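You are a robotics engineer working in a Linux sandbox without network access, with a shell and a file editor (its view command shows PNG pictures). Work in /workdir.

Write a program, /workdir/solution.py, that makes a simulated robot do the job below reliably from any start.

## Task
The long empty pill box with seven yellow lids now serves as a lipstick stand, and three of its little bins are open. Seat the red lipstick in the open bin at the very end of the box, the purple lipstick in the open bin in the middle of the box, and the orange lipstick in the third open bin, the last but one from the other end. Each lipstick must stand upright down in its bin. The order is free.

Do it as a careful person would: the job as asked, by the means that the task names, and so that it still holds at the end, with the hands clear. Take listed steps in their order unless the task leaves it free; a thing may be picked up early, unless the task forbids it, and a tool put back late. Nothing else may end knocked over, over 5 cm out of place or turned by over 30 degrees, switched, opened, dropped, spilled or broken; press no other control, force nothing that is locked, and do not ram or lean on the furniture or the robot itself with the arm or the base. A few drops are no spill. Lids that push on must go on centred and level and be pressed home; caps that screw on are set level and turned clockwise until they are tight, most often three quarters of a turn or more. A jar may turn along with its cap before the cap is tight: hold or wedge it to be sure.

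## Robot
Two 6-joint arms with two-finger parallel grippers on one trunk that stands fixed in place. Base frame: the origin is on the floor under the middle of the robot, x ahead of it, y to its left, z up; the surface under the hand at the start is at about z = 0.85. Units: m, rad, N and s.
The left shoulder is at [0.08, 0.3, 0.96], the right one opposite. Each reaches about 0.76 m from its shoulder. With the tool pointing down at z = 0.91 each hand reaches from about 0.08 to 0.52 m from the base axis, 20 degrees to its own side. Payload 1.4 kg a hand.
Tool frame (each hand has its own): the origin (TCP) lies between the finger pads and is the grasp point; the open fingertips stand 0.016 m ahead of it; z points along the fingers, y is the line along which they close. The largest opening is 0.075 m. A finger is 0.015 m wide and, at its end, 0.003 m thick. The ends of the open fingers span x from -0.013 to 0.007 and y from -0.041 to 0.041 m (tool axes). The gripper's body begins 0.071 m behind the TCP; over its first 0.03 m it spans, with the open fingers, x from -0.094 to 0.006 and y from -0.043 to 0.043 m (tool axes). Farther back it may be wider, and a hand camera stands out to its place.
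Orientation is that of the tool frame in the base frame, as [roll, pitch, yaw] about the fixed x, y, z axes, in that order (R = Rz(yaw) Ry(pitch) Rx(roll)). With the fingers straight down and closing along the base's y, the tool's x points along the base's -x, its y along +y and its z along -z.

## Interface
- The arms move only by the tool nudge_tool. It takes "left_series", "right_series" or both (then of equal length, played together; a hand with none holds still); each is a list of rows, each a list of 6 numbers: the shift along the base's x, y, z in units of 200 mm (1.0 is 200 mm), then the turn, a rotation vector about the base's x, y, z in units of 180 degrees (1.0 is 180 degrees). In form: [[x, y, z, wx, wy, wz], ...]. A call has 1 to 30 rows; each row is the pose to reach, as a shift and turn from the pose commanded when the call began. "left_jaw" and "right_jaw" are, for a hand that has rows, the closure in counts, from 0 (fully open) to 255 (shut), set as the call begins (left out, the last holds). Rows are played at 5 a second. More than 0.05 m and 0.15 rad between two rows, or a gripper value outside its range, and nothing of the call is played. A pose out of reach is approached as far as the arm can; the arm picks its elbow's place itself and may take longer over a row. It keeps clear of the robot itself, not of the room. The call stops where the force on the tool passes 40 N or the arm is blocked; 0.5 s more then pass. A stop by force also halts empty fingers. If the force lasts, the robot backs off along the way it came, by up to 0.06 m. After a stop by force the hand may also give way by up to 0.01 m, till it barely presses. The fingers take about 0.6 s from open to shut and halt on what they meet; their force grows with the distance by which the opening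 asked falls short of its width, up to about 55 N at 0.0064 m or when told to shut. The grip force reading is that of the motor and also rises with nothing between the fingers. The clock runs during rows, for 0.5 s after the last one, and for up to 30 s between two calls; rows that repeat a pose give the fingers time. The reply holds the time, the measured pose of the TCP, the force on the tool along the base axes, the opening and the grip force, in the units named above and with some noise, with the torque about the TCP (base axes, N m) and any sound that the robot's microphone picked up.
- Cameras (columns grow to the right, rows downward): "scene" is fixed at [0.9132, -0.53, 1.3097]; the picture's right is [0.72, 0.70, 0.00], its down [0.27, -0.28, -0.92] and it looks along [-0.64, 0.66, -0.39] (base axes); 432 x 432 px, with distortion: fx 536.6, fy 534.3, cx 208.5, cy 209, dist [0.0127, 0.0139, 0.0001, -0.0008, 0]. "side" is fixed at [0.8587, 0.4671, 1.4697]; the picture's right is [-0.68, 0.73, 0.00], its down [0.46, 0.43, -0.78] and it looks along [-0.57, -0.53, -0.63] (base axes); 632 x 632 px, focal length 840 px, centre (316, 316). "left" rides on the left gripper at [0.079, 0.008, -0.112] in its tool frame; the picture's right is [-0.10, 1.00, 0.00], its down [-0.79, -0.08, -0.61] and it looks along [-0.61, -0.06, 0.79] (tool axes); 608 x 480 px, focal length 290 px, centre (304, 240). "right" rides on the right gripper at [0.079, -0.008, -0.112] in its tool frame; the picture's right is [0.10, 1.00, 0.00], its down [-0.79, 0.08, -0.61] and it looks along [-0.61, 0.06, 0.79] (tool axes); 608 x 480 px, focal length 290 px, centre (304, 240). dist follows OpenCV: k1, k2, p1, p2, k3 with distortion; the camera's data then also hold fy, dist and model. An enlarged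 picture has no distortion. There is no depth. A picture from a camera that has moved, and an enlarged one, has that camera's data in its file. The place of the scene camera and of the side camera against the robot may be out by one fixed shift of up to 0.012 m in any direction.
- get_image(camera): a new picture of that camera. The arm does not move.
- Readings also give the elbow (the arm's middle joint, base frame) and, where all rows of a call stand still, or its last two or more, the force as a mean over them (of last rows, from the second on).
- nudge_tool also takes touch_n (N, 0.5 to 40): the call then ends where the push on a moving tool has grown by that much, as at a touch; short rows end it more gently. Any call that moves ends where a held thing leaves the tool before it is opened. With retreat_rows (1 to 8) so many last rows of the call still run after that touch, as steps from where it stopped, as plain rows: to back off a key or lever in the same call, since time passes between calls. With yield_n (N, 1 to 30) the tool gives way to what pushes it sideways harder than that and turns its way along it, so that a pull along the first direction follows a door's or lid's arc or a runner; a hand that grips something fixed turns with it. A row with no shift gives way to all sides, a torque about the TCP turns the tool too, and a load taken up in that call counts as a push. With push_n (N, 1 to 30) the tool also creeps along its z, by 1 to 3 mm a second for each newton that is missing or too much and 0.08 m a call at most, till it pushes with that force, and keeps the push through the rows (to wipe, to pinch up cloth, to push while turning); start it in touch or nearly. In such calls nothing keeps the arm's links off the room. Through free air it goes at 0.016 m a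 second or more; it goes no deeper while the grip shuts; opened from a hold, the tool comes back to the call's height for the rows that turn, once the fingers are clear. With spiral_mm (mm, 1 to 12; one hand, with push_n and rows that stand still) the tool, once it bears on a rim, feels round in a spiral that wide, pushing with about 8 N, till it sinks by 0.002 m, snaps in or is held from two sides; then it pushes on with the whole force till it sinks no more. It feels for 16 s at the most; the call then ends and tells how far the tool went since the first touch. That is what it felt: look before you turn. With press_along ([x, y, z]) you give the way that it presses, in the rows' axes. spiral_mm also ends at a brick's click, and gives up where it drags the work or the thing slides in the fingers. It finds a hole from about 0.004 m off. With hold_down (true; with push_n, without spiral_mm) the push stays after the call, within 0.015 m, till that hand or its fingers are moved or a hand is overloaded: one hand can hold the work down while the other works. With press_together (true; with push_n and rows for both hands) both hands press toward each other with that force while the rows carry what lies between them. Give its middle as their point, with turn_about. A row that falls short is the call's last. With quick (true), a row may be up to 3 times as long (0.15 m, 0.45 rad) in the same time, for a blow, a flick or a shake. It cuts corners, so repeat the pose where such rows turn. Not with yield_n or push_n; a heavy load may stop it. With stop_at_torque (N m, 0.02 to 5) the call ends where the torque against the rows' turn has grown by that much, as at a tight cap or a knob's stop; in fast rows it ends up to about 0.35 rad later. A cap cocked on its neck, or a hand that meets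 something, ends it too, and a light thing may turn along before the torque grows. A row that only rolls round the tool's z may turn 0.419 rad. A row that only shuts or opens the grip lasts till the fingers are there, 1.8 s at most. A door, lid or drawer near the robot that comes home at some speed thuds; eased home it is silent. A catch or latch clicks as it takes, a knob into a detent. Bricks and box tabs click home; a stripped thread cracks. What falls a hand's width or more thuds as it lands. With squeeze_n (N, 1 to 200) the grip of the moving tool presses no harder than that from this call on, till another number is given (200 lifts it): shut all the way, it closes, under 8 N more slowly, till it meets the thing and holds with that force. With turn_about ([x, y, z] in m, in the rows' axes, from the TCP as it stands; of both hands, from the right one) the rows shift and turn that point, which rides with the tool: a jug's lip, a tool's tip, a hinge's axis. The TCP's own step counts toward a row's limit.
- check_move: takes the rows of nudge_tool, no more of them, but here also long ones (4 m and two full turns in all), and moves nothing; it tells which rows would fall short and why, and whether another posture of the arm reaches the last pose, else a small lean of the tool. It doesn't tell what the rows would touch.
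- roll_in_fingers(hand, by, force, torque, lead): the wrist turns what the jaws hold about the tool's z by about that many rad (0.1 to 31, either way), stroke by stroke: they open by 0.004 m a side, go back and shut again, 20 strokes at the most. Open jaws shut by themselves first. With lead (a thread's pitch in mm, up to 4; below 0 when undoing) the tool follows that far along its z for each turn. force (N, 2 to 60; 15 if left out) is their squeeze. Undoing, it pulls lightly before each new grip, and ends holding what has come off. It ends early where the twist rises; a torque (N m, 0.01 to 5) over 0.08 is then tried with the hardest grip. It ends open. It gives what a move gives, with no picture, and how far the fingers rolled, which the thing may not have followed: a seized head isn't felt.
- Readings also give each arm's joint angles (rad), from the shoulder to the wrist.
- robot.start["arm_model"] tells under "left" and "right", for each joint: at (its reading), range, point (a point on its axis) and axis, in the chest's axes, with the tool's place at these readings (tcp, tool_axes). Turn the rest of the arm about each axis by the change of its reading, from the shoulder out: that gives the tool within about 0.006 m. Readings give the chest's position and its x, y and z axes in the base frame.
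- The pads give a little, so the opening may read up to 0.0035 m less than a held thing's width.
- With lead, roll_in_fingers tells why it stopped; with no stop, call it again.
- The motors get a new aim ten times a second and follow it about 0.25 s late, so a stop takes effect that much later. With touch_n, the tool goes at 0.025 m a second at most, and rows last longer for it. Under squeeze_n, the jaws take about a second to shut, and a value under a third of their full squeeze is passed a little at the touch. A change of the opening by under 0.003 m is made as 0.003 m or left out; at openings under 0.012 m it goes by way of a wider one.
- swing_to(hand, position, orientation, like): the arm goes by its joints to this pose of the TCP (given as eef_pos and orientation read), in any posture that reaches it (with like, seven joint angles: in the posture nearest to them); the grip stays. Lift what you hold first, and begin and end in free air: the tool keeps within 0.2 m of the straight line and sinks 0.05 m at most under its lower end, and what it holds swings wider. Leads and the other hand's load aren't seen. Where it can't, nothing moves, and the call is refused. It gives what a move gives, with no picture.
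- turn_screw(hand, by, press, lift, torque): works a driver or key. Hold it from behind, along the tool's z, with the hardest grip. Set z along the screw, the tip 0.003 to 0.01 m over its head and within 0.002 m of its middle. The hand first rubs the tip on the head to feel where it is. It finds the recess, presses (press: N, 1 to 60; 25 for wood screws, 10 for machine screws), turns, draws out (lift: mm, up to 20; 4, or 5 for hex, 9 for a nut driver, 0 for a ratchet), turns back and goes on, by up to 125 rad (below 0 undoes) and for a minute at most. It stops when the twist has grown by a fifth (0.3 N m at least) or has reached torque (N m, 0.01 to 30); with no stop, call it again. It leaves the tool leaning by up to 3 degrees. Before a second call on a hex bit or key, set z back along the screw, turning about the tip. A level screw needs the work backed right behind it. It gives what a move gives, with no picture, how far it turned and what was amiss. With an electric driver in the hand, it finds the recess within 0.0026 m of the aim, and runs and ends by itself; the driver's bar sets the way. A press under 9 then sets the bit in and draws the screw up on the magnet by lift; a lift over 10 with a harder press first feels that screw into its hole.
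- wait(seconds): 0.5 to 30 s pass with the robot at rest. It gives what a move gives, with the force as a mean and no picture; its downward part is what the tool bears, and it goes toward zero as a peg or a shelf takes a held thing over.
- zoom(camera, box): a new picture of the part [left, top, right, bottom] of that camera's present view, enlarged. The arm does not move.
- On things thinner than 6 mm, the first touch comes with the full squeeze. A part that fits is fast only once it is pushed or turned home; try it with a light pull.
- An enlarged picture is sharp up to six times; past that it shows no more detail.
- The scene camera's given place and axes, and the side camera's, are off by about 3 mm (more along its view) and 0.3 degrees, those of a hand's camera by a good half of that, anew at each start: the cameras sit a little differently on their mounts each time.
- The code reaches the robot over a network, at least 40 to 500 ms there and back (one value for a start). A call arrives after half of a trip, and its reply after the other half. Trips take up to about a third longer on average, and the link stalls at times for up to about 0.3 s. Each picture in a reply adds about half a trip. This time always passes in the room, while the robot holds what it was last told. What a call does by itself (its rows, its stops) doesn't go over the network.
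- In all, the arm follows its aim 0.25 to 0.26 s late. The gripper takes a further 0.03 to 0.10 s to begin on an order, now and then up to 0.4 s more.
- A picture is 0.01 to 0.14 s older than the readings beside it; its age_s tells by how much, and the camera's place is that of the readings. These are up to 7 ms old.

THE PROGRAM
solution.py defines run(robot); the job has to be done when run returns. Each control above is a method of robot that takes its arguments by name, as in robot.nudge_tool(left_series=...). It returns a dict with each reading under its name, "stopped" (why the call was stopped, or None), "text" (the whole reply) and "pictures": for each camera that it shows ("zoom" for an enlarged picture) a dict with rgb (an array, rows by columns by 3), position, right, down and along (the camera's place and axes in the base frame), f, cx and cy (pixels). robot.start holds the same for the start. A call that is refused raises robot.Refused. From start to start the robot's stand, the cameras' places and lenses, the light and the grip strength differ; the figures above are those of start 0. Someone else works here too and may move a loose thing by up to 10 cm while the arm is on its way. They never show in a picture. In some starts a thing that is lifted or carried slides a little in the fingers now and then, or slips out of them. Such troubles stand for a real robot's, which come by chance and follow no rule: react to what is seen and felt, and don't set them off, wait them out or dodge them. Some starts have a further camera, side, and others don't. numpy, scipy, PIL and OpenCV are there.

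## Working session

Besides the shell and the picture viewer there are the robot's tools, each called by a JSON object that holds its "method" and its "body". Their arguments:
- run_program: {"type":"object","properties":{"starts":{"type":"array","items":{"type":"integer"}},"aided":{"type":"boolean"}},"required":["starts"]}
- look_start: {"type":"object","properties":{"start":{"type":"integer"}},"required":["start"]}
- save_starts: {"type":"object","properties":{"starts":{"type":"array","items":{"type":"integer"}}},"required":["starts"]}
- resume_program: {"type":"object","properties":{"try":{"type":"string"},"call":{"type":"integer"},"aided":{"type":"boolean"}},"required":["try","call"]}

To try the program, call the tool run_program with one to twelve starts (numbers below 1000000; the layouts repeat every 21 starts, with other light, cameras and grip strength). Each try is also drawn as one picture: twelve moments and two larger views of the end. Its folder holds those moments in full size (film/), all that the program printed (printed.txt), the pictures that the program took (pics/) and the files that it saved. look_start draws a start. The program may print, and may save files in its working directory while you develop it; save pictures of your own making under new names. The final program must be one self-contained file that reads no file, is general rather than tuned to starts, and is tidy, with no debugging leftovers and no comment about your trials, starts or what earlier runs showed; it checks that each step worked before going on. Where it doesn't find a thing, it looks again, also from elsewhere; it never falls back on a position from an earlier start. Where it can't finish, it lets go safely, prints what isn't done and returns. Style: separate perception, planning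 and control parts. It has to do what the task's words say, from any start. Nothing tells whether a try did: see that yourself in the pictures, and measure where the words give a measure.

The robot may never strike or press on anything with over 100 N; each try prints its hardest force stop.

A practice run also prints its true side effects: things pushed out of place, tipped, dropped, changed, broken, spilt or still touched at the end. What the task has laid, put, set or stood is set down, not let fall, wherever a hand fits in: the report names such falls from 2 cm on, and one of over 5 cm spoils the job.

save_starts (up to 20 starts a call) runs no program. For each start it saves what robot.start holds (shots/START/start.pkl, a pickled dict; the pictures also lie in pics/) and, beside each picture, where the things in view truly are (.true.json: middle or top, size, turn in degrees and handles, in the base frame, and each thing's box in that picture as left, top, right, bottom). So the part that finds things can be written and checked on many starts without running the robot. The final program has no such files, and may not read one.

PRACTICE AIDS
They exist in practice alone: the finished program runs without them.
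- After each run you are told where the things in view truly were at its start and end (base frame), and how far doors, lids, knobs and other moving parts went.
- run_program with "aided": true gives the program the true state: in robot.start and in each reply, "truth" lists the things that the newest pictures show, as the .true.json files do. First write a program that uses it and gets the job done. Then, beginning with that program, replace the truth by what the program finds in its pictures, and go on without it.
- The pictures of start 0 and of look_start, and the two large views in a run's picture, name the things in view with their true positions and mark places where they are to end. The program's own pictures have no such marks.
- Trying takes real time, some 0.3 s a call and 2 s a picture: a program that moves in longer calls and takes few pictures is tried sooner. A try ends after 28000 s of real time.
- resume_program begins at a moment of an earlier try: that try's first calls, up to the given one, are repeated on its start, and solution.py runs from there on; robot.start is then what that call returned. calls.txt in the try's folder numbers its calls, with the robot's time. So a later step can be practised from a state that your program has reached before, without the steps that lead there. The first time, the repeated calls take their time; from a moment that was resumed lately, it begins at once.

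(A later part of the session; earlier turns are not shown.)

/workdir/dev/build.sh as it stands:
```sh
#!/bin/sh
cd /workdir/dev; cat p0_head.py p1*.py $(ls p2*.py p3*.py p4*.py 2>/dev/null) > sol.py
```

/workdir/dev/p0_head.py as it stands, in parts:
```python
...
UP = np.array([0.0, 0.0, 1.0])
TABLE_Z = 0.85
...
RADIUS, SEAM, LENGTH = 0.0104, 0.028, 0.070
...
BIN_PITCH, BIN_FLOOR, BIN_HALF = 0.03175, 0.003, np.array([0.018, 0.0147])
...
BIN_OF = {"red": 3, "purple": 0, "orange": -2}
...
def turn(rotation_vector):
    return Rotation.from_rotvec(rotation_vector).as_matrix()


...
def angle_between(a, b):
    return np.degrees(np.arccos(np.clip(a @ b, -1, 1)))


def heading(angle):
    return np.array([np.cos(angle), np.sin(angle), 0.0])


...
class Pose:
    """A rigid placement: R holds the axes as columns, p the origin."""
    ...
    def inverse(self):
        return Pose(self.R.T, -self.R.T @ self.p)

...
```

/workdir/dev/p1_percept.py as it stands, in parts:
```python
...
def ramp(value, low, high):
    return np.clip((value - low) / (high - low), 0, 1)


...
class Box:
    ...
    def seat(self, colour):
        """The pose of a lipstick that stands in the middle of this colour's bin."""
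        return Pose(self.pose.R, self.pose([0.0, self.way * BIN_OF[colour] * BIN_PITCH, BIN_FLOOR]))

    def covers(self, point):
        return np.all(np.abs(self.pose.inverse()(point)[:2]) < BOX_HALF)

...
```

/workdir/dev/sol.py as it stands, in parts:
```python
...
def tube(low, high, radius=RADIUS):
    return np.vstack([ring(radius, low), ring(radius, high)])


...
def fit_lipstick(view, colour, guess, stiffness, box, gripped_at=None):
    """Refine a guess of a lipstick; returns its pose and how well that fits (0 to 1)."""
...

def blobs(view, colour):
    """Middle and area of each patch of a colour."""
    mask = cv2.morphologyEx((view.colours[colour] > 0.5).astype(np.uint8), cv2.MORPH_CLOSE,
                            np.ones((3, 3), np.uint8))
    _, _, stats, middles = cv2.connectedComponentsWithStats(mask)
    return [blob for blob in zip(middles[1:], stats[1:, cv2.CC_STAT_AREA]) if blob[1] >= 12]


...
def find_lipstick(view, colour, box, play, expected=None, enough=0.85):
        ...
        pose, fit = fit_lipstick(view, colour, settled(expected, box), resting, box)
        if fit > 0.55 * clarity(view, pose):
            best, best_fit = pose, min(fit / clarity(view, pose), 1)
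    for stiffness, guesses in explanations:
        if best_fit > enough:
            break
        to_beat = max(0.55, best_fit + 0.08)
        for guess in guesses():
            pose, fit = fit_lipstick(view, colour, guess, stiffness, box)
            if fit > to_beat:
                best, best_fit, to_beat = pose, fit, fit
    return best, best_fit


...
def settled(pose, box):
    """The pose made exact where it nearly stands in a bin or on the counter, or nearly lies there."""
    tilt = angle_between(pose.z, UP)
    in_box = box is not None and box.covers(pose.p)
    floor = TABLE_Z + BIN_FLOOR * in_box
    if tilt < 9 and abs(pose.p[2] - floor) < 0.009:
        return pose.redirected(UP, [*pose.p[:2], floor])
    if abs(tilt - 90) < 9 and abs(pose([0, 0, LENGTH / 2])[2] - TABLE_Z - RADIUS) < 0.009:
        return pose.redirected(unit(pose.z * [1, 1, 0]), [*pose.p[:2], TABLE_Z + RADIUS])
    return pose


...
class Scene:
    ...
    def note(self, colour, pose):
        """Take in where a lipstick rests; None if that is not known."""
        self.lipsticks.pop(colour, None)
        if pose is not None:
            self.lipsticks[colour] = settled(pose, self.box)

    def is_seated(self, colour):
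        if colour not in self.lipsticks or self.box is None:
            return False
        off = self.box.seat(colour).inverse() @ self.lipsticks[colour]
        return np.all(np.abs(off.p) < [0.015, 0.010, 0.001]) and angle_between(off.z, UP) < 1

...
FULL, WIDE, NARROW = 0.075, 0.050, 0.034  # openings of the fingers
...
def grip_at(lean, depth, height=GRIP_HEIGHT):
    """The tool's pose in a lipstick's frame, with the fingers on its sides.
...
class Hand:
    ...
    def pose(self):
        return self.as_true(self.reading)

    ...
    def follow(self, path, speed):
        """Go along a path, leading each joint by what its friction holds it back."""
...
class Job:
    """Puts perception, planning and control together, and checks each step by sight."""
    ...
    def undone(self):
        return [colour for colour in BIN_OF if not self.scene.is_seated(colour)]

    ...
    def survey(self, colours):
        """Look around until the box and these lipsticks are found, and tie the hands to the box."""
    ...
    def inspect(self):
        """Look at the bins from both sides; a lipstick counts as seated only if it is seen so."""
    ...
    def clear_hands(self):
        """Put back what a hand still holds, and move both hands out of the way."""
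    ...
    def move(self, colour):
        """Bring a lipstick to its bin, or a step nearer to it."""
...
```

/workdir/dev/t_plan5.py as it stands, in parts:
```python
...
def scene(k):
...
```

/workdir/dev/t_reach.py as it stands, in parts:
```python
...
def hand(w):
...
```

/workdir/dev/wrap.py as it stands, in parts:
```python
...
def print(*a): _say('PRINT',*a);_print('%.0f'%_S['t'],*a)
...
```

View /workdir/view/v.png

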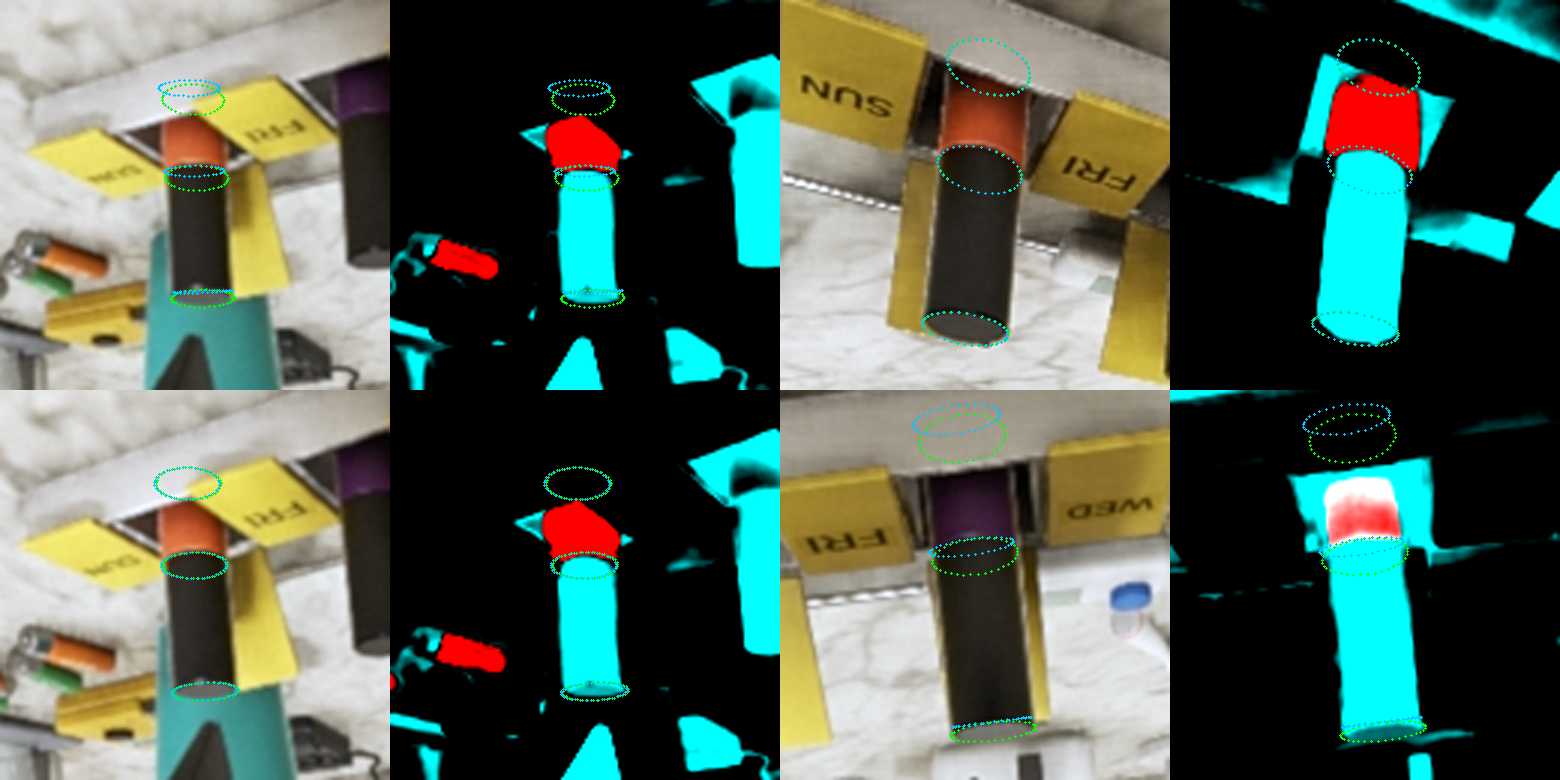

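```bash
cd /workdir/dev; cp sol.py sol_v15.py; python - <<'E'
def sub(f,a,b):
    s=open(f).read();assert s.count(a)==1,(f,a,s.count(a));open(f,'w').write(s.replace(a,b))
H,A,B,P,C,T='p0_head.py','p1_percept.py','p1_percept_b.py','p2_plan.py','p3_control.py','p4_task.py'
s=open(A).read();open(A,'w').write('\n\n'+s)
sub(B,'''def blobs(view, colour):''','''def floor_under(pose, box):
    """The height of the counter, or of a bin's floor, under a lipstick's foot."""
    return TABLE_Z + BIN_FLOOR * (box is not None and box.covers(pose.p))


def plausibility(pose, box, play):
    """Less than 1 for a lipstick that sinks into the floor by more than the camera's play explains."""
    sunk = floor_under(pose, box) - pose(tube(0, LENGTH))[:, 2].min()
    return 1 - 0.2 * ramp(sunk - 0.001 * play ** 2, 0.002, 0.006)


def blobs(view, colour):''')
sub(B,'''            pose, fit = fit_lipstick(view, colour, guess, stiffness, box)
            if fit > to_beat:
''','''            pose, fit = fit_lipstick(view, colour, guess, stiffness, box)
            fit *= plausibility(pose, box, play)
            if fit > to_beat:
''')
sub(B,'''    tilt = angle_between(pose.z, UP)
    in_box = box is not None and box.covers(pose.p)
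    floor = TABLE_Z + BIN_FLOOR * in_box
''','''    tilt, floor = angle_between(pose.z, UP), floor_under(pose, box)
''')
E
cat > x_lean.py <<'E'

_lg,_grips,_move=Job.let_go,grips_for,Job.move;_todo={}
def _m(s,colour):
    global grips_for
    if not _todo:
        k=int(s.robot.start['pictures']['scene']['rgb'].sum())
        for i,c in enumerate(BIN_OF): _todo[c]=DIRS[(i+k)%len(DIRS)]
    if _todo[colour] is not None and np.cos(np.radians(_todo[colour]))<-.5: grips_for=lambda p:[([grip_at(l,0) for l in(25,30,35)],WIDE)]
    try: return _move(s,colour)
    except Impasse:
        if grips_for is not _grips: _todo[colour]=0
        raise
    finally: grips_for=_grips
Job.move=_m
def _l(s,hand,colour,opening,expected):
    if _todo[colour] is not None and s.scene.box.covers(expected.p):
        d=heading(np.radians(_todo[colour]));th=np.radians(28);grip=expected.inverse()@hand.pose;seat=s.scene.box.seat(colour)
        R=turn(np.cross(UP,d)*th)@expected.R
        hand.follow([Pose(R,seat.p-.0065*d+(RADIUS*np.sin(th)+.002)*UP)@grip],.003)
        print('LEAN',colour,_todo[colour]);_todo[colour]=None
    return _lg(s,hand,colour,opening,expected)
Job.let_go=_l
_insp=Job.inspect;_n=[0]
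def _w(s):
    s.clear_hands();s.survey(s.undone())
    for c in BIN_OF:
        for _ in range(2):
            try: s.move(c);break
            except Mishap as m: print(m);s.clear_hands();s.survey([c])
    print('believed seated after let_go:',[c for c in BIN_OF if s.scene.is_seated(c)])
    for c in BIN_OF: s.scene.note(c,s.scene.box.seat(c))
    try: s.inspect()
    except Mishap as m: print(m)
    s.clear_hands();s.survey(list(BIN_OF));print('survey seated:',[c for c in BIN_OF if s.scene.is_seated(c)])
Job.work=_w
DIRS=[0,180,150,-30]
E
./mk.sh x_lean.py
```

```text
1379 sol.py
```

{"method": "run_program", "body": {"starts": [71,72,74]}}

```text
start 71: the program ran to its end; ended at 306 s after 160 calls; force stops 1, the hardest at 41 N; side effects: none; picture: runs/021_start71/film.png
truly, at the start (base frame, m): red lipstick middle [0.48, 0.12, 0.882], turned -90.0 degrees; monday cell of the morning pill box top [0.58, 0.095, 0.853], turned -90.0 degrees; purple lipstick middle [0.48, 0.0, 0.882], turned -90.0 degrees; thursday cell of the morning pill box top [0.58, 0.0, 0.853], turned -90.0 degrees; orange lipstick middle [0.48, -0.12, 0.882], turned -90.0 degrees; saturday cell of the morning pill box top [0.58, -0.063, 0.853], turned -90.0 degrees; lipstick cap middle [0.48, -0.12, 0.899], turned -90.0 degrees; lipstick cap middle [0.48, 0.12, 0.899], turned -90.0 degrees; oils drawer middle [0.571, 0.314, 0.716], slid to 0.0 (shut 0.0, open 0.312); sunday lid of the morning pill box middle [0.577, -0.095, 0.872], turned to -0.0 degrees (shut 0.0, open 115.0); battery drawer middle [0.571, -0.164, 0.716], slid to 0.0 (shut 0.0, open 0.312); rechargeable battery middle [0.672, -0.259, 0.857], turned 80.0 degrees; rechargeable battery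 middle [0.688, -0.291, 0.857], turned -70.0 degrees; rechargeable battery middle [0.672, -0.199, 0.857], turned -82.0 degrees; monday lid of the morning pill box middle [0.611, 0.095, 0.892], turned to 115.0 degrees (shut 0.0, open 115.0); tuesday lid of the morning pill box middle [0.577, 0.064, 0.872], turned to -0.0 degrees (shut 0.0, open 115.0)
truly, at the end (base frame, m): red lipstick middle [0.483, 0.169, 0.86], turned 91.0 degrees; monday cell of the morning pill box top [0.542, 0.117, 0.853], turned -90.0 degrees; purple lipstick middle [0.523, -0.003, 0.884], turned 92.0 degrees; thursday cell of the morning pill box top [0.542, 0.022, 0.853], turned -90.0 degrees; orange lipstick middle [0.462, -0.153, 0.86], turned -35.0 degrees; saturday cell of the morning pill box top [0.543, -0.041, 0.853], turned -90.0 degrees; lipstick cap middle [0.452, -0.168, 0.86], turned -35.0 degrees; lipstick cap middle [0.466, 0.169, 0.86], turned 91.0 degrees; monday lid of the morning pill box middle [0.572, 0.117, 0.892], turned to 115.0 degrees (shut 0.0, open 115.0); tuesday lid of the morning pill box middle [0.538, 0.085, 0.872], turned to -0.0 degrees (shut 0.0, open 115.0); sunday lid of the morning pill box middle [0.54, -0.073, 0.872], turned to -0.0 degrees (shut 0.0, open 115.0); cuticle pusher middle [0.655, 0.298, 0.854], turned -86.0 degrees; wednesday lid of the morning pill box middle [0.539, 0.054, 0.872], turned to -0.0 degrees (shut 0.0, open 115.0); rechargeable battery middle [0.672, -0.259, 0.857], turned 80.0 degrees; saturday lid of the morning pill box middle [0.574, -0.041, 0.892], turned to 115.0 degrees (shut 0.0, open 115.0); rechargeable battery middle [0.672, -0.199, 0.857], turned -82.0 degrees
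truly, parts that move: oils drawer slides from 0 (shut) to 312 (open) mm: 0 at the start, 0 to 0 on the way, 0 at the end; sunday lid of the morning pill box turns from 0 (shut) to 115 (open) degrees: -0 at the start, -0 to -0 on the way, -0 at the end; battery drawer slides from 0 (shut) to 312 (open) mm: 0 at the start, 0 to 0 on the way, 0 at the end; monday lid of the morning pill box turns from 0 (shut) to 115 (open) degrees: 115 at the start, 115 to 115 on the way, 115 at the end; tuesday lid of the morning pill box turns from 0 (shut) to 115 (open) degrees: -0 at the start, -0 to -0 on the way, -0 at the end; saturday lid of the morning pill box turns from 0 (shut) to 115 (open) degrees: 115 at the start, 115 to 115 on the way, 115 at the end; wednesday lid of the morning pill box turns from 0 (shut) to 115 (open) degrees: -0 at the start, -0 to -0 on the way, -0 at the end; thursday lid of the morning pill box turns from 0 (shut) to 115 (open) degrees: 115 at the start, 115 to 115 on the way, 115 at the end
51 LEAN red -30
57 the red lipstick does not show where it was set down
160 stopped in row 14 (left hand): the force on the tool passed its limit at 41 N (the readings are from after the stop); the commanded pose is now the measured one
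245 LEAN purple 0
274 stopped in row 9 (right hand): the held thing left the tool; the commanded pose is now the measured one
279 there is no way to take the orange lipstick
279 believed seated after let_go: []
298 not seen seated: red, purple, orange
303 survey seated: []
303 Not seated: red, purple, orange.

start 72: the program ran to its end; ended at 220 s after 118 calls; force stops 0; side effects: none; picture: runs/021_start72/film.png
truly, at the start (base frame, m): red lipstick middle [0.48, 0.17, 0.882], turned -90.0 degrees; monday cell of the morning pill box top [0.58, 0.145, 0.853], turned -90.0 degrees; purple lipstick middle [0.48, 0.05, 0.882], turned -90.0 degrees; thursday cell of the morning pill box top [0.58, 0.05, 0.853], turned -90.0 degrees; orange lipstick middle [0.48, -0.07, 0.882], turned -90.0 degrees; saturday cell of the morning pill box top [0.58, -0.013, 0.853], turned -90.0 degrees; lipstick cap middle [0.48, 0.17, 0.899], turned -90.0 degrees; lipstick cap middle [0.48, -0.07, 0.899], turned -90.0 degrees; oils drawer middle [0.571, 0.364, 0.716], slid to 0.0 (shut 0.0, open 0.312); tuesday lid of the morning pill box middle [0.577, 0.114, 0.872], turned to -0.0 degrees (shut 0.0, open 115.0); lipstick cap middle [0.48, 0.05, 0.899], turned -90.0 degrees; monday lid of the morning pill box middle [0.611, 0.145, 0.892], turned to 115.0 degrees (shut 0.0, open 115.0); cuticle pusher middle [0.655, 0.348, 0.854], turned -86.0 degrees; wednesday lid of the morning pill box middle [0.577, 0.082, 0.872], turned to -0.0 degrees (shut 0.0, open 115.0); calcium tablet middle [0.658, -0.417, 0.857], turned -90.0 degrees; rechargeable battery middle [0.672, -0.209, 0.857], turned 80.0 degrees
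truly, at the end (base frame, m): red lipstick middle [0.556, 0.149, 0.879], turned -90.0 degrees; monday cell of the morning pill box top [0.569, 0.156, 0.853], turned -90.0 degrees; purple lipstick middle [0.562, 0.06, 0.885], turned -69.0 degrees; thursday cell of the morning pill box top [0.569, 0.061, 0.853], turned -90.0 degrees; orange lipstick middle [0.568, -0.003, 0.885], turned -15.0 degrees; saturday cell of the morning pill box top [0.568, -0.002, 0.853], turned -90.0 degrees; lipstick cap middle [0.542, 0.144, 0.888], turned -90.0 degrees; lipstick cap middle [0.562, 0.06, 0.902], turned -69.0 degrees; tuesday lid of the morning pill box middle [0.565, 0.124, 0.872], turned to -0.0 degrees (shut 0.0, open 115.0); wednesday lid of the morning pill box middle [0.565, 0.093, 0.872], turned to -0.0 degrees (shut 0.0, open 115.0); friday lid of the morning pill box middle [0.565, 0.029, 0.872], turned to -0.0 degrees (shut 0.0, open 115.0); morning pill box middle [0.569, 0.061, 0.86], turned -90.0 degrees; lipstick cap middle [0.568, -0.003, 0.902], turned -15.0 degrees; monday lid of the morning pill box middle [0.6, 0.156, 0.892], turned to 115.0 degrees (shut 0.0, open 115.0); thursday lid of the morning pill box middle [0.599, 0.061, 0.892], turned to 115.0 degrees (shut 0.0, open 115.0); saturday lid of the morning pill box middle [0.599, -0.003, 0.892], turned to 115.0 degrees (shut 0.0, open 115.0)
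truly, parts that move: oils drawer slides from 0 (shut) to 312 (open) mm: 0 at the start, 0 to 0 on the way, 0 at the end; tuesday lid of the morning pill box turns from 0 (shut) to 115 (open) degrees: -0 at the start, -0 to -0 on the way, -0 at the end; monday lid of the morning pill box turns from 0 (shut) to 115 (open) degrees: 115 at the start, 115 to 115 on the way, 115 at the end; wednesday lid of the morning pill box turns from 0 (shut) to 115 (open) degrees: -0 at the start, -0 to -0 on the way, -0 at the end; monday lid of the evening pill box turns from 0 (shut) to 115 (open) degrees: -0 at the start, -0 to -0 on the way, -0 at the end; thursday lid of the morning pill box turns from 0 (shut) to 115 (open) degrees: 115 at the start, 115 to 115 on the way, 115 at the end; friday lid of the morning pill box turns from 0 (shut) to 115 (open) degrees: -0 at the start, -0 to -0 on the way, -0 at the end; thermometer key slides from 0 (shut) to 3 (open) mm: -0 at the start, -0 to -0 on the way, -0 at the end
46 LEAN red -30
90 LEAN purple 0
135 LEAN orange 180
141 the orange lipstick does not show where it was set down
195 believed seated after let_go: ['purple', 'orange']
207 not seen seated: red
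220 survey seated: ['purple', 'orange']
220 Not seated: red.

start 74: the program ran to its end; ended at 338 s after 191 calls; force stops 0; side effects: lipstick leans, it doesn't stand upright; picture: runs/021_start74/film.png
truly, at the start (base frame, m): red lipstick middle [0.48, 0.12, 0.882], turned -90.0 degrees; monday cell of the morning pill box top [0.58, 0.095, 0.853], turned -90.0 degrees; purple lipstick middle [0.48, 0.0, 0.882], turned -90.0 degrees; thursday cell of the morning pill box top [0.58, 0.0, 0.853], turned -90.0 degrees; orange lipstick middle [0.48, -0.12, 0.882], turned -90.0 degrees; saturday cell of the morning pill box top [0.58, -0.063, 0.853], turned -90.0 degrees; lipstick cap middle [0.48, 0.12, 0.899], turned -90.0 degrees; lipstick cap middle [0.48, -0.12, 0.899], turned -90.0 degrees; oils drawer middle [0.571, 0.314, 0.716], slid to 0.0 (shut 0.0, open 0.312); cuticle pusher middle [0.655, 0.298, 0.854], turned -86.0 degrees; sunday lid of the morning pill box middle [0.577, -0.095, 0.872], turned to -0.0 degrees (shut 0.0, open 115.0); battery drawer middle [0.571, -0.164, 0.716], slid to 0.0 (shut 0.0, open 0.312); monday lid of the morning pill box middle [0.611, 0.095, 0.892], turned to 115.0 degrees (shut 0.0, open 115.0); tuesday lid of the morning pill box middle [0.577, 0.064, 0.872], turned to -0.0 degrees (shut 0.0, open 115.0); tongue cleaner middle [0.7, 0.322, 0.854], turned -78.0 degrees; lipstick cap middle [0.48, 0.0, 0.899], turned -90.0 degrees
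truly, at the end (base frame, m): red lipstick middle [0.448, 0.125, 0.86], turned 178.0 degrees; monday cell of the morning pill box top [0.584, 0.1, 0.853], turned -93.0 degrees; purple lipstick middle [0.589, -0.006, 0.882], turned -103.0 degrees; thursday cell of the morning pill box top [0.579, 0.005, 0.853], turned -93.0 degrees; orange lipstick middle [0.48, -0.12, 0.882], turned -90.0 degrees; saturday cell of the morning pill box top [0.577, -0.058, 0.853], turned -93.0 degrees; lipstick cap middle [0.448, 0.108, 0.86], turned 178.0 degrees; wednesday lid of the morning pill box middle [0.577, 0.037, 0.872], turned to -0.0 degrees (shut 0.0, open 115.0); tuesday lid of the morning pill box middle [0.579, 0.069, 0.872], turned to -0.0 degrees (shut 0.0, open 115.0); lipstick cap middle [0.48, -0.12, 0.899], turned -90.0 degrees; friday lid of the morning pill box middle [0.575, -0.026, 0.872], turned to -0.0 degrees (shut 0.0, open 115.0); morning pill box middle [0.579, 0.005, 0.86], turned -93.0 degrees; lipstick cap middle [0.598, -0.015, 0.894], turned -103.0 degrees; thursday lid of the morning pill box middle [0.61, 0.004, 0.892], turned to 115.0 degrees (shut 0.0, open 115.0); monday lid of the morning pill box middle [0.615, 0.099, 0.892], turned to 115.0 degrees (shut 0.0, open 115.0); sunday lid of the morning pill box middle [0.572, -0.09, 0.872], turned to -0.0 degrees (shut 0.0, open 115.0)
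truly, parts that move: oils drawer slides from 0 (shut) to 312 (open) mm: 0 at the start, 0 to 0 on the way, 0 at the end; sunday lid of the morning pill box turns from 0 (shut) to 115 (open) degrees: -0 at the start, -0 to -0 on the way, -0 at the end; battery drawer slides from 0 (shut) to 312 (open) mm: 0 at the start, 0 to 0 on the way, 0 at the end; monday lid of the morning pill box turns from 0 (shut) to 115 (open) degrees: 115 at the start, 115 to 115 on the way, 115 at the end; tuesday lid of the morning pill box turns from 0 (shut) to 115 (open) degrees: -0 at the start, -0 to -0 on the way, -0 at the end; saturday lid of the morning pill box turns from 0 (shut) to 115 (open) degrees: 115 at the start, 115 to 115 on the way, 115 at the end; friday lid of the morning pill box turns from 0 (shut) to 115 (open) degrees: -0 at the start, -0 to -0 on the way, -0 at the end; wednesday lid of the morning pill box turns from 0 (shut) to 115 (open) degrees: -0 at the start, -0 to -0 on the way, -0 at the end
56 LEAN red -30
62 the red lipstick does not show where it was set down
163 LEAN purple 0
165 a pose is out of reach
206 the purple lipstick has moved
252 the fingers do not get round the orange lipstick
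302 the fingers do not get round the orange lipstick
310 believed seated after let_go: []
325 not seen seated: red, purple, orange
337 survey seated: []
337 Not seated: red, purple, orange.
```

```bash
cd /workdir/dev; ls; ./build.sh; wc -l sol.py; diff sol_v15.py sol.py; ls ../runs | tail -20
```

```text
boxhand2.pkl
build.sh
col.py
common.py
kin0.py
mk.sh
p0_head.py
p1_percept.py
p1_percept_b.py
p2_plan.py
p3_control.py
p4_task.py
replay.py
sm.sh
sol.py
sol_v13.py
sol_v14.py
sol_v15.py
t_awk.py
t_box2.py
t_boxfix.py
t_boxhand.py
t_cal.py
t_far.py
t_glare.py
t_held.py
t_hist.py
t_hue.py
t_insp.py
t_lag.py
t_lag2.py
t_lag3.py
t_lag4.py
t_lag5.py
t_lipcol.py
t_lipfix.py
t_liphand.py
t_lipv.py
t_park.py
t_plan.py
t_plan2.py
t_plan3.py
t_plan4.py
t_plan5.py
t_reach.py
t_shape.py
t_track.py
t_v1.py
t_v2.py
t_view.py
wrap.py
x_awk.py
x_drop.py
x_lag.py
x_lean.py
x_moved.py
1379 sol.py
88a89,90
> 
> 
498a501,511
> def floor_under(pose, box):
>     """The height of the counter, or of a bin's floor, under a lipstick's foot."""
>     return TABLE_Z + BIN_FLOOR * (box is not None and box.covers(pose.p))
> 
> 
> def plausibility(pose, box, play):
>     """Less than 1 for a lipstick that sinks into the floor by more than the camera's play explains."""
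>     sunk = floor_under(pose, box) - pose(tube(0, LENGTH))[:, 2].min()
>     return 1 - 0.2 * ramp(sunk - 0.001 * play ** 2, 0.002, 0.006)
> 
> 
566a580
>             fit *= plausibility(pose, box, play)
612,614c626
<     tilt = angle_between(pose.z, UP)
<     in_box = box is not None and box.covers(pose.p)
<     floor = TABLE_Z + BIN_FLOOR * in_box
---
>     tilt, floor = angle_between(pose.z, UP), floor_under(pose, box)
018_start64
019_start65
019_start66
019_start67
019_start68
020_start69
020_start70
020_start71
020_start72
020_start73
020_start74
020_start75
020_start76
020_start77
020_start78
020_start79
020_start80
021_start71
021_start72
021_start74
```

```bash
cd /workdir/dev; sed -n 1,480p sol.py
```

```text
"""Seat three lipsticks upright in the three open bins of the yellow-lidded pill box.

Perception fits models of the box and the lipsticks to single pictures.  Planning picks an arm
and hand poses that are in reach and clear of things.  Control steers by what the hand's own
camera sees, because the hand lies some way off its readings.
"""
from dataclasses import dataclass
from itertools import combinations, product

import cv2
import numpy as np
from scipy.spatial.transform import Rotation

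UP = np.array([0.0, 0.0, 1.0])
TABLE_Z = 0.85
WORK_MIDDLE = np.array([0.55, 0.0, TABLE_Z])  # of the counter that both hands reach

# The lipstick, measured from its foot: a coloured base under a black cap.
RADIUS, SEAM, LENGTH = 0.0104, 0.028, 0.070

# The box in its own frame: x across it toward the hinges, y along it, z up from the counter.
BOX_HALF = np.array([0.020, 0.112])
BIN_PITCH, BIN_FLOOR, BIN_HALF = 0.03175, 0.003, np.array([0.018, 0.0147])
HINGE, LID_OPEN = np.array([0.020, 0.0, 0.0213]), np.radians(115)
LID_SPAN, LID_WIDTH, LID_THICKNESS, LID_TOP = (-0.0457, -0.001), 0.0291, 0.0025, 0.0232

# Each lipstick's bin, counted from the middle toward the end whose last bin is open.
BIN_OF = {"red": 3, "purple": 0, "orange": -2}


def unit(v):
    return v / np.linalg.norm(v, axis=-1, keepdims=True)


def turn(rotation_vector):
    return Rotation.from_rotvec(rotation_vector).as_matrix()


def turn_of(matrix):
    return Rotation.from_matrix(matrix).as_rotvec()


def turn_between(a, b):
    """The shortest rotation that takes direction a to direction b."""
    axis = np.cross(a, b)
    size = np.linalg.norm(axis)
    return turn(axis / size * np.arctan2(size, a @ b)) if size > 1e-9 else np.eye(3)


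def angle_between(a, b):
    return np.degrees(np.arccos(np.clip(a @ b, -1, 1)))


def heading(angle):
    return np.array([np.cos(angle), np.sin(angle), 0.0])


@dataclass(frozen=True)
class Pose:
    """A rigid placement: R holds the axes as columns, p the origin."""
    R: np.ndarray
    p: np.ndarray

    def __matmul__(self, other):
        return Pose(self.R @ other.R, self.R @ other.p + self.p)

    def __call__(self, points):
        return np.asarray(points) @ self.R.T + self.p

    def inverse(self):
        return Pose(self.R.T, -self.R.T @ self.p)

    def shifted(self, by):
        return Pose(self.R, self.p + by)

    def redirected(self, axis, origin):
        """The nearest pose that has this z and this origin."""
        return Pose(turn_between(self.z, axis) @ self.R, np.asarray(origin, float))

    @property
    def z(self):
        return self.R[:, 2]


def pose_along(axis, origin):
    """A pose whose z is the given axis and whose y is level."""
    y = unit(np.cross(UP, axis + [1e-9, 0, 0]))
    return Pose(np.column_stack([np.cross(y, axis), y, axis]), np.asarray(origin, float))


# ----------------------------------------------------------------------------------------------
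# Perception
# ----------------------------------------------------------------------------------------------

def ramp(value, low, high):
    return np.clip((value - low) / (high - low), 0, 1)


def white_gains(rgb):
    """Channel gains that make the pale, nearly grey parts of a picture neutral."""
    pixels = rgb[::4, ::4].reshape(-1, 3).astype(np.float32)
    top = pixels.max(axis=1)
    pale = (top > np.median(top)) & (top < 250) & (pixels.min(axis=1) > 0.6 * top)
    if pale.sum() < 200:
        return np.ones(3, np.float32)
    white = np.median(pixels[pale], axis=0)
    return white[1] / white


def colour_maps(rgb):
    """For each colour that matters, how surely each pixel has it (0 to 1)."""
    smooth = cv2.GaussianBlur(rgb, (0, 0), 0.7)
    hue, saturation, value = cv2.split(cv2.cvtColor(smooth, cv2.COLOR_RGB2HSV))
    chroma = saturation * value
    glare = ramp(value, 0.6, 0.85)  # where red clips, orange looks yellower
    vivid = ramp(saturation, 0.3, 0.45)

    def hue_in(low, high, soft):
        off = np.abs((hue - (low + high) / 2 + 180) % 360 - 180)
        return ramp((high - low) / 2 - off, -soft, soft)

    return {
        "yellow": hue_in(34 + 13 * glare, 85, 3) * ramp(chroma, 0.09, 0.16),
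        "red": hue_in(-22, 9.5, 2) * vivid * ramp(chroma, 0.05, 0.1),
        "orange": hue_in(9.5, 25 + 20 * glare, 2) * vivid * ramp(chroma, 0.1, 0.16),
        "purple": hue_in(262, 332, 5) * ramp(saturation, 0.1, 0.22) * ramp(chroma, 0.025, 0.05),
        "black": ramp(-value, -0.36, -0.22) * ramp(-chroma, -0.11, -0.06),
        "dull": ramp(-value, -0.55, -0.35) * ramp(-chroma, -0.13, -0.08),
        "dark": -np.log(np.maximum(value, 0) + 0.1),
    }


class View:
    """A picture with its colours sorted, and the pinhole camera that took it."""

    def __init__(self, picture, gains=None):
        self.f = float(picture["f"])
        self.centre = np.array([picture["cx"], picture["cy"]], float) - 0.5
        rgb = np.asarray(picture["rgb"])
        if picture.get("dist") is not None:
            def matrix(fy):
                return np.array([[self.f, 0, self.centre[0]], [0, fy, self.centre[1]], [0, 0, 1]])
            rgb = cv2.undistort(rgb, matrix(picture.get("fy", self.f)),
                                np.asarray(picture["dist"], float), None, matrix(self.f))
        self.gains = white_gains(rgb) if gains is None else gains
        self.rgb = (rgb * (self.gains / 255)).astype(np.float32)
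        self.size = np.array(rgb.shape[1::-1])
        self.colours = colour_maps(self.rgb)
        axes = np.column_stack([picture["right"], picture["down"], picture["along"]])
        self.camera = Pose(Rotation.from_matrix(axes).as_matrix(), np.array(picture["position"], float))

    def depth(self, points):
        return (np.asarray(points) - self.camera.p) @ self.camera.z

    def project(self, points):
        local = (np.asarray(points) - self.camera.p) @ self.camera.R
        return local[..., :2] / np.maximum(local[..., 2:], 1e-3) * self.f + self.centre

    def rays(self, pixels):
        """Directions through the pixels, scaled to unit depth."""
        flat = (np.asarray(pixels, float) - self.centre) / self.f
        return np.concatenate([flat, np.ones_like(flat[..., :1])], axis=-1) @ self.camera.R.T

    def at_height(self, pixels, z):
        rays = self.rays(pixels)
        return self.camera.p + rays * (z - self.camera.p[2]) / np.minimum(rays[..., 2:], -1e-6)

    def contains(self, pixels, margin=0):
        return np.all((pixels >= margin) & (pixels <= self.size - 1 - margin), axis=-1)

    def lookup(self, colour, pixels):
        """The colour's map at the nearest pixels; zero outside the picture."""
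        index = np.clip(np.rint(pixels), 0, self.size - 1).astype(int)
        return self.colours[colour][index[..., 1], index[..., 0]] * self.contains(pixels)


def outline(view, corners, spacing):
    """Points along the outline of a convex body, with outward normals in the picture."""
    pixels = view.project(corners)
    ring = cv2.convexHull(pixels.astype(np.float32), returnPoints=False).ravel()
    points, normals = [np.zeros((0, 3))], [np.zeros((0, 2))]
    for a, b in zip(ring, np.roll(ring, -1)):
        edge = pixels[b] - pixels[a]
        length = np.linalg.norm(edge)
        count = min(int(length / spacing + 0.7), 40)
        if count:
            share = (np.arange(count)[:, None] + 0.5) / count
            normal = np.array([edge[1], -edge[0]]) / length
            normal *= np.sign(normal @ (pixels[a] - pixels.mean(axis=0)))
            points.append(corners[a] + share * (corners[b] - corners[a]))
            normals.append(np.tile(normal, (count, 1)))
    return np.concatenate(points), np.concatenate(normals)


def paint(view, bodies):
    """The mask of the pixels that convex bodies cover."""
    mask = np.zeros(view.size[::-1], np.uint8)
    for corners in bodies:
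        if view.depth(corners).min() > 0.02:
            hull = cv2.convexHull(view.project(corners).astype(np.float32))
            cv2.fillConvexPoly(mask, np.rint(hull * 16).astype(np.int32), 1, shift=4)
    return mask.astype(bool)


def find_edges(view, colour, pixels, normals, reach):
    """How far along each normal the colour ends (pixels), and whether such an end is there."""
    def along(image, offsets):
        grid = (pixels[:, None] + offsets[..., None] * normals[:, None]).astype(np.float32)
        return cv2.remap(image, grid[..., 0], grid[..., 1], cv2.INTER_LINEAR,
                         borderMode=cv2.BORDER_REPLICATE)

    offsets = np.arange(-reach - 3, reach + 4, dtype=float)
    member = along(view.colours[colour], offsets[None])
    sums = member[:, :-2] + member[:, 1:-1] + member[:, 2:]
    drop = (sums[:, :-4] - sums[:, 4:]) / 3
    best = np.argmax(drop - 0.25 * np.abs(offsets[3:-3]) / reach, axis=1)
    found = drop[np.arange(len(best)), best] > 0.45
    edge = offsets[3:-3][best]
    window = np.linspace(-2.5, 2.5, 11)
    for _ in range(2):
        profile = along(view.rgb, edge[:, None] + window)
        inner, outer = profile[:, :1], profile[:, -1:]
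        contrast = ((inner - outer) ** 2).sum(axis=2) + 1e-6
        inside = np.clip(((profile - outer) * (inner - outer)).sum(axis=2) / contrast, 0, 1)
        edge = edge + np.clip(0.5 * (inside.sum(axis=1) - 0.5) - 2.5, -1.2, 1.2)
    return edge, found & view.contains(pixels + edge[:, None] * normals, 3)


def fit_outline(view, model, guess, stiffness, reaches):
    """Move a model until its outline lies on the picture's colour edges.

    model(pose) lists (colour, points, normals).  stiffness (6 x 6, inverse covariance of shift
    and turn) ties the pose to the guess.  Returns the pose and the share of edges that agree.
    """
    pose, swell, agree = guess, 0.0, 0.0
    for reach in reaches:
        slopes, gaps, tried = [], [], 0
        for colour, points, normals in model(pose):
            pixels = view.project(points)
            seen = view.contains(pixels, 3) & (view.depth(points) > 0.02)
            if not seen.any():
                continue
            points, normals, pixels = points[seen], normals[seen], pixels[seen]
            edge, found = find_edges(view, colour, pixels, normals, reach)
            lean = -((pixels - view.centre) * normals).sum(axis=1, keepdims=True) / view.f
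            pull = np.hstack([normals, lean]) @ view.camera.R.T * view.f / view.depth(points)[:, None]
            slope = np.hstack([pull, np.cross(points - pose.p, pull), np.ones((len(pull), 1))])
            slopes.append(slope[found])
            gaps.append(edge[found] - swell)
            tried += len(found)
        if sum(map(len, gaps)) < 8:
            return pose, 0.0
        slope, gap = np.concatenate(slopes), np.concatenate(gaps)
        tie = np.zeros((7, 7))
        tie[:6, :6], tie[6, 6] = stiffness, 20.0
        strayed = np.r_[pose.p - guess.p, turn_of(pose.R @ guess.R.T), swell]
        step = np.zeros(7)
        for scale in np.geomspace(reach, max(reach / 6, 0.6), 5):
            weight = 1 / (1 + ((gap - slope @ step) / scale) ** 2) ** 2 / max(scale, 1.0) ** 2
            step = np.linalg.solve(slope.T @ (slope * weight[:, None]) + tie,
                                   slope.T @ (gap * weight) - tie @ strayed)
        pose = Pose(turn(step[3:6]) @ pose.R, pose.p + step[:3])
        swell += step[6]
        agree = (np.abs(gap - slope @ step) < 1.5).sum() / tried
    return pose, agree


def stiffness_of(shift, angle, axes=np.eye(3)):
    """Inverse covariance from the play along (m) and about (degrees) the given axes."""
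    matrix = np.zeros((6, 6))
    matrix[:3, :3] = axes @ np.diag(1 / np.square(shift * np.ones(3))) @ axes.T
    matrix[3:, 3:] = axes @ np.diag(1 / np.square(np.radians(angle) * np.ones(3))) @ axes.T
    return matrix


def best_apart(scores, places, count, apart):
    """Indices of the best scores whose places lie apart from each other."""
    chosen, scores = [], np.array(scores, float)
    while len(chosen) < count and np.isfinite(scores).any():
        chosen.append(int(np.argmax(scores)))
        scores[np.linalg.norm(places - places[chosen[-1]], axis=1) < apart] = -np.inf
    return chosen


def in_workspace(points):
    return (points[..., 0] > 0.2) & (points[..., 0] < 0.9) & (np.abs(points[..., 1]) < 0.55)


@dataclass(frozen=True)
class Box:
    """The pill box; way (+1 or -1) tells toward which end of its y the last bin is open."""
    pose: Pose
    way: int

    def seat(self, colour):
        """The pose of a lipstick that stands in the middle of this colour's bin."""
        return Pose(self.pose.R, self.pose([0.0, self.way * BIN_OF[colour] * BIN_PITCH, BIN_FLOOR]))

    def covers(self, point):
        return np.all(np.abs(self.pose.inverse()(point)[:2]) < BOX_HALF)

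    def hinge(self, index, is_open):
        """The frame of a lid: at its hinge, with the box's axes while it is shut."""
        place = HINGE + [0, self.way * index * BIN_PITCH, 0]
        return self.pose @ Pose(turn([0, LID_OPEN * is_open, 0]), place)

    def lids(self, swell=0.0):
        top = LID_TOP - HINGE[2]
        corners = list(product((LID_SPAN[0] - swell, LID_SPAN[1] + swell),
                               (-LID_WIDTH / 2 - swell, LID_WIDTH / 2 + swell),
                               (top - LID_THICKNESS - swell, top + swell)))
        return [self.hinge(i, i in BIN_OF.values())(corners) for i in range(-3, 4)]

    def probes(self):
        """Points that should look yellow, and points that mostly should not."""
        face = list(product((-0.039, -0.007), (-0.009, 0.009), (0.002,)))
        yes = [self.hinge(i, i in BIN_OF.values())(face) for i in range(-3, 4)]
        no = [self.hinge(i, i not in BIN_OF.values())([(-0.036, 0, 0), (-0.022, 0, 0)])
              for i in range(-3, 4)]
        no += [self.hinge(i, False)([(-0.058, 0, 0)]) for i in range(-3, 4)]
        no += [self.hinge(i, False)([(-0.023, 0, 0)]) for i in (-4, 4)]
        return np.concatenate(yes), np.concatenate(no)

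    def hides(self, view, points):
        """Which points lie down in a bin, out of the camera's sight."""
        local, eye = self.pose.inverse()(points), self.pose.inverse()(view.camera.p)
        rim = LID_TOP + 0.001
        within = np.all(np.abs(local[:, :2]) < BOX_HALF, axis=1) & (local[:, 2] < rim)
        share = (rim - local[:, 2:]) / np.maximum(eye[2] - local[:, 2:], 1e-6)
        crossing = local + share * (eye - local)
        crossing[:, 1] -= np.rint(local[:, 1] / BIN_PITCH) * BIN_PITCH
        return within & np.any(np.abs(crossing[:, :2]) > BIN_HALF, axis=1)


def in_front(view):
    """Pixels that show the hand or a lipstick, which may stand before what is sought."""
    return np.maximum.reduce([view.colours[name] for name in ("black", *BIN_OF)]) > 0.4


def box_match(view, box):
    """How well the lids explain the yellow around them (0 to 1)."""
    lids, yellow = paint(view, box.lids()), view.colours["yellow"] > 0.5
    hit = (lids & yellow).sum()
    missed = (lids & ~yellow & ~in_front(view)).sum()
    extra = (paint(view, box.lids(swell=0.008)) & yellow & ~lids).sum()
    shown = sum(view.lookup("yellow", view.project(box.probes()[0])).reshape(7, 4).max(axis=1) > 0.5)
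    return hit / max(hit + missed + extra, 1) * min(shown / 4, 1)


def fit_box(view, box, stiffness):
    """Refine a guess of the box; returns it with its match."""
    blocked = cv2.dilate(in_front(view).astype(np.uint8), np.ones((3, 3), np.uint8)).astype(bool)

    def model(pose):
        lids = [lid for lid in Box(pose, box.way).lids() if view.depth(lid).min() > 0.03]
        if not lids:
            return []
        points, normals = map(np.concatenate, zip(*(outline(view, lid, 3.0) for lid in lids)))
        taken = paint(view, lids) | blocked
        free = np.ones(len(points), bool)
        for offset in (2.0, 4.0):
            beyond = np.clip(np.rint(view.project(points) + offset * normals), 0, view.size - 1)
            free &= ~taken[beyond[:, 1].astype(int), beyond[:, 0].astype(int)]
        return [("yellow", points[free], normals[free])]

    lid_pixels = LID_WIDTH * view.f / max(view.depth(box.pose.p), 0.1)
    widest = int(np.clip(0.3 * lid_pixels, 5, 20))
    reaches = [widest, widest, widest, (widest + 3) // 2, (widest + 3) // 2, 4, 3, 3]
    box = Box(fit_outline(view, model, box.pose, stiffness, reaches)[0], box.way)
    return box, box_match(view, box)


def guess_boxes(view, heights, ways):
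    """Likely level placements of the box, with the counter at any of these heights."""
    rows, columns = np.nonzero(view.colours["yellow"][::2, ::2] > 0.7)
    yaws = np.radians(np.arange(0, 360, 5))
    turns = turn(yaws[:, None] * UP)
    guesses, scores = [], []
    for z in heights:
        spots = view.at_height(2.0 * np.column_stack([columns, rows]), z + LID_TOP)
        cells, votes = np.unique(np.rint(spots[in_workspace(spots), :2] / 0.008), axis=0,
                                 return_counts=True)
        spots = 0.008 * cells[np.argsort(-votes)[:500]]
        spots = np.column_stack([spots, np.full(len(spots), z)])
        for way, shut_lid in product(ways, (1, -1)):
            yes, no = Box(Pose(np.eye(3), np.zeros(3)), way).probes()
            anchor = np.array([HINGE[0] + np.mean(LID_SPAN), way * shut_lid * BIN_PITCH, 0])
            for R in turns if len(spots) else ():
                origins = spots - R @ anchor
                score = (view.lookup("yellow", view.project(origins[:, None] + yes @ R.T)).mean(axis=1)
                         - view.lookup("yellow", view.project(origins[:, None] + no @ R.T)).mean(axis=1))
                guesses.append(Box(Pose(R, origins[np.argmax(score)]), way))
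                scores.append(score.max())
    if not guesses:
        return []
    places = np.array([np.r_[g.pose.p, 0.08 * g.pose.R[:2, 0], g.way] for g in guesses])
    return [guesses[i] for i in best_apart(scores, places, 8, 0.014)]


def find_box(view, play, expected=None):
    """The box in this view, or None; play is the doubt in the camera's tilt (degrees).

    Away from where it is expected, it takes a better match to be believed.
    """
    stiffness = stiffness_of(0.05, [play, play, 20])
    best, to_beat = None, 0.7
    if expected is not None:
        box, match = fit_box(view, expected, stiffness)
        if match > 0.8:
            return box
        if match > to_beat:
            best = box
        to_beat = 0.8
    heights = np.array([0, -0.015, 0.015, -0.03, 0.03]) if play > 1 else np.zeros(1)
    for guess in guess_boxes(view, TABLE_Z + heights, (1, -1) if expected is None else (expected.way,)):
        box, match = fit_box(view, guess, stiffness)
        if match > to_beat:
            best, to_beat = box, match
        if match > 0.88:
            break
    return best


def ring(radius, height, count=24):
    angles = np.arange(count) * 2 * np.pi / count
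    return np.column_stack([radius * np.cos(angles), radius * np.sin(angles), np.full(count, height)])


def tube(low, high, radius=RADIUS):
    return np.vstack([ring(radius, low), ring(radius, high)])


def lipstick_outline(view, colour, pose, box, gripped_at):
    """The edges of a lipstick whose foot is at the pose's origin and whose cap is along its z."""
    if view.depth(pose(tube(0, LENGTH))).min() < 0.03:
        return []
    pixel_radius = RADIUS * view.f / view.depth(pose.p)
    points, normals = outline(view, pose(tube(0, LENGTH)), np.clip(pixel_radius / 10, 1.0, 4.0))
    height = (points - pose.p) @ pose.z
    seam = pose(ring(RADIUS, SEAM, 48))
    outward = unit(seam - pose([0, 0, SEAM]))
    facing = (outward * unit(view.camera.p - seam)).sum(axis=1) > 0.3
    seam, outward = seam[facing], outward[facing]
    tangent = unit(view.project(seam + 1e-4 * np.cross(pose.z, outward)) - view.project(seam))
    across = tangent[:, ::-1] * [1, -1]
    toward_cap = view.project(seam + 1e-3 * pose.z) - view.project(seam)
    across *= np.sign((across * toward_cap).sum(axis=1, keepdims=True))
    bare = np.ones(len(points), bool) if box is None else ~box.hides(view, points)
    if gripped_at is not None:
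        bare &= (np.abs(height - gripped_at) > 0.02) | (height > LENGTH - 1e-4)
    base, cap = bare & (height < SEAM - 0.002), bare & (height > SEAM + 0.002)
    return [(colour, points[base], normals[base]), (colour, seam, across),
            ("dark", points[cap], normals[cap])]


def lipstick_match(view, colour, pose, box):
    """How well a lipstick there explains the picture (0 to 1)."""
    if view.depth(pose(tube(-0.008, LENGTH))).min() < 0.03:
        return 0.0
    blur = 1.5 * view.depth(pose.p) / view.f + 0.0005
    angles, heights = np.meshgrid(np.arange(24) * np.pi / 12, np.arange(0.001, LENGTH, 0.002))
    outward = np.column_stack([np.cos(angles).ravel(), np.sin(angles).ravel(), np.zeros(angles.size)])
    heights = heights.ravel()
    points = pose(RADIUS * outward + heights[:, None] * UP)
    facing = ((outward @ pose.R.T) * unit(view.camera.p - points)).sum(axis=1)
    pixels = view.project(points)
    shown = (facing > 0.6 * facing.max()) & view.contains(pixels)
    if box is not None:
        shown &= ~box.hides(view, points - blur * UP)
    base = shown & (heights > blur) & (heights < SEAM - blur)
    cap = shown & (heights > SEAM + blur) & (heights < LENGTH - blur)
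    if base.sum() < 6 or cap.sum() < 20:
        return 0.0
    patch = view.colours[colour] > 0.5
    own = (patch & paint(view, [pose(tube(-blur, SEAM + blur, RADIUS + blur))])).sum()
    near = (patch & paint(view, [pose(tube(-0.008, SEAM + 0.008, RADIUS + 0.008))])).sum()
    coloured = (view.lookup(colour, pixels[base]) > 0.4).mean()
    capped = (view.lookup("dull", pixels[cap]) > 0.4).mean()
    sight = unit(pose.p - view.camera.p)
    onward = unit(pose.z - sight * (sight @ pose.z))
```

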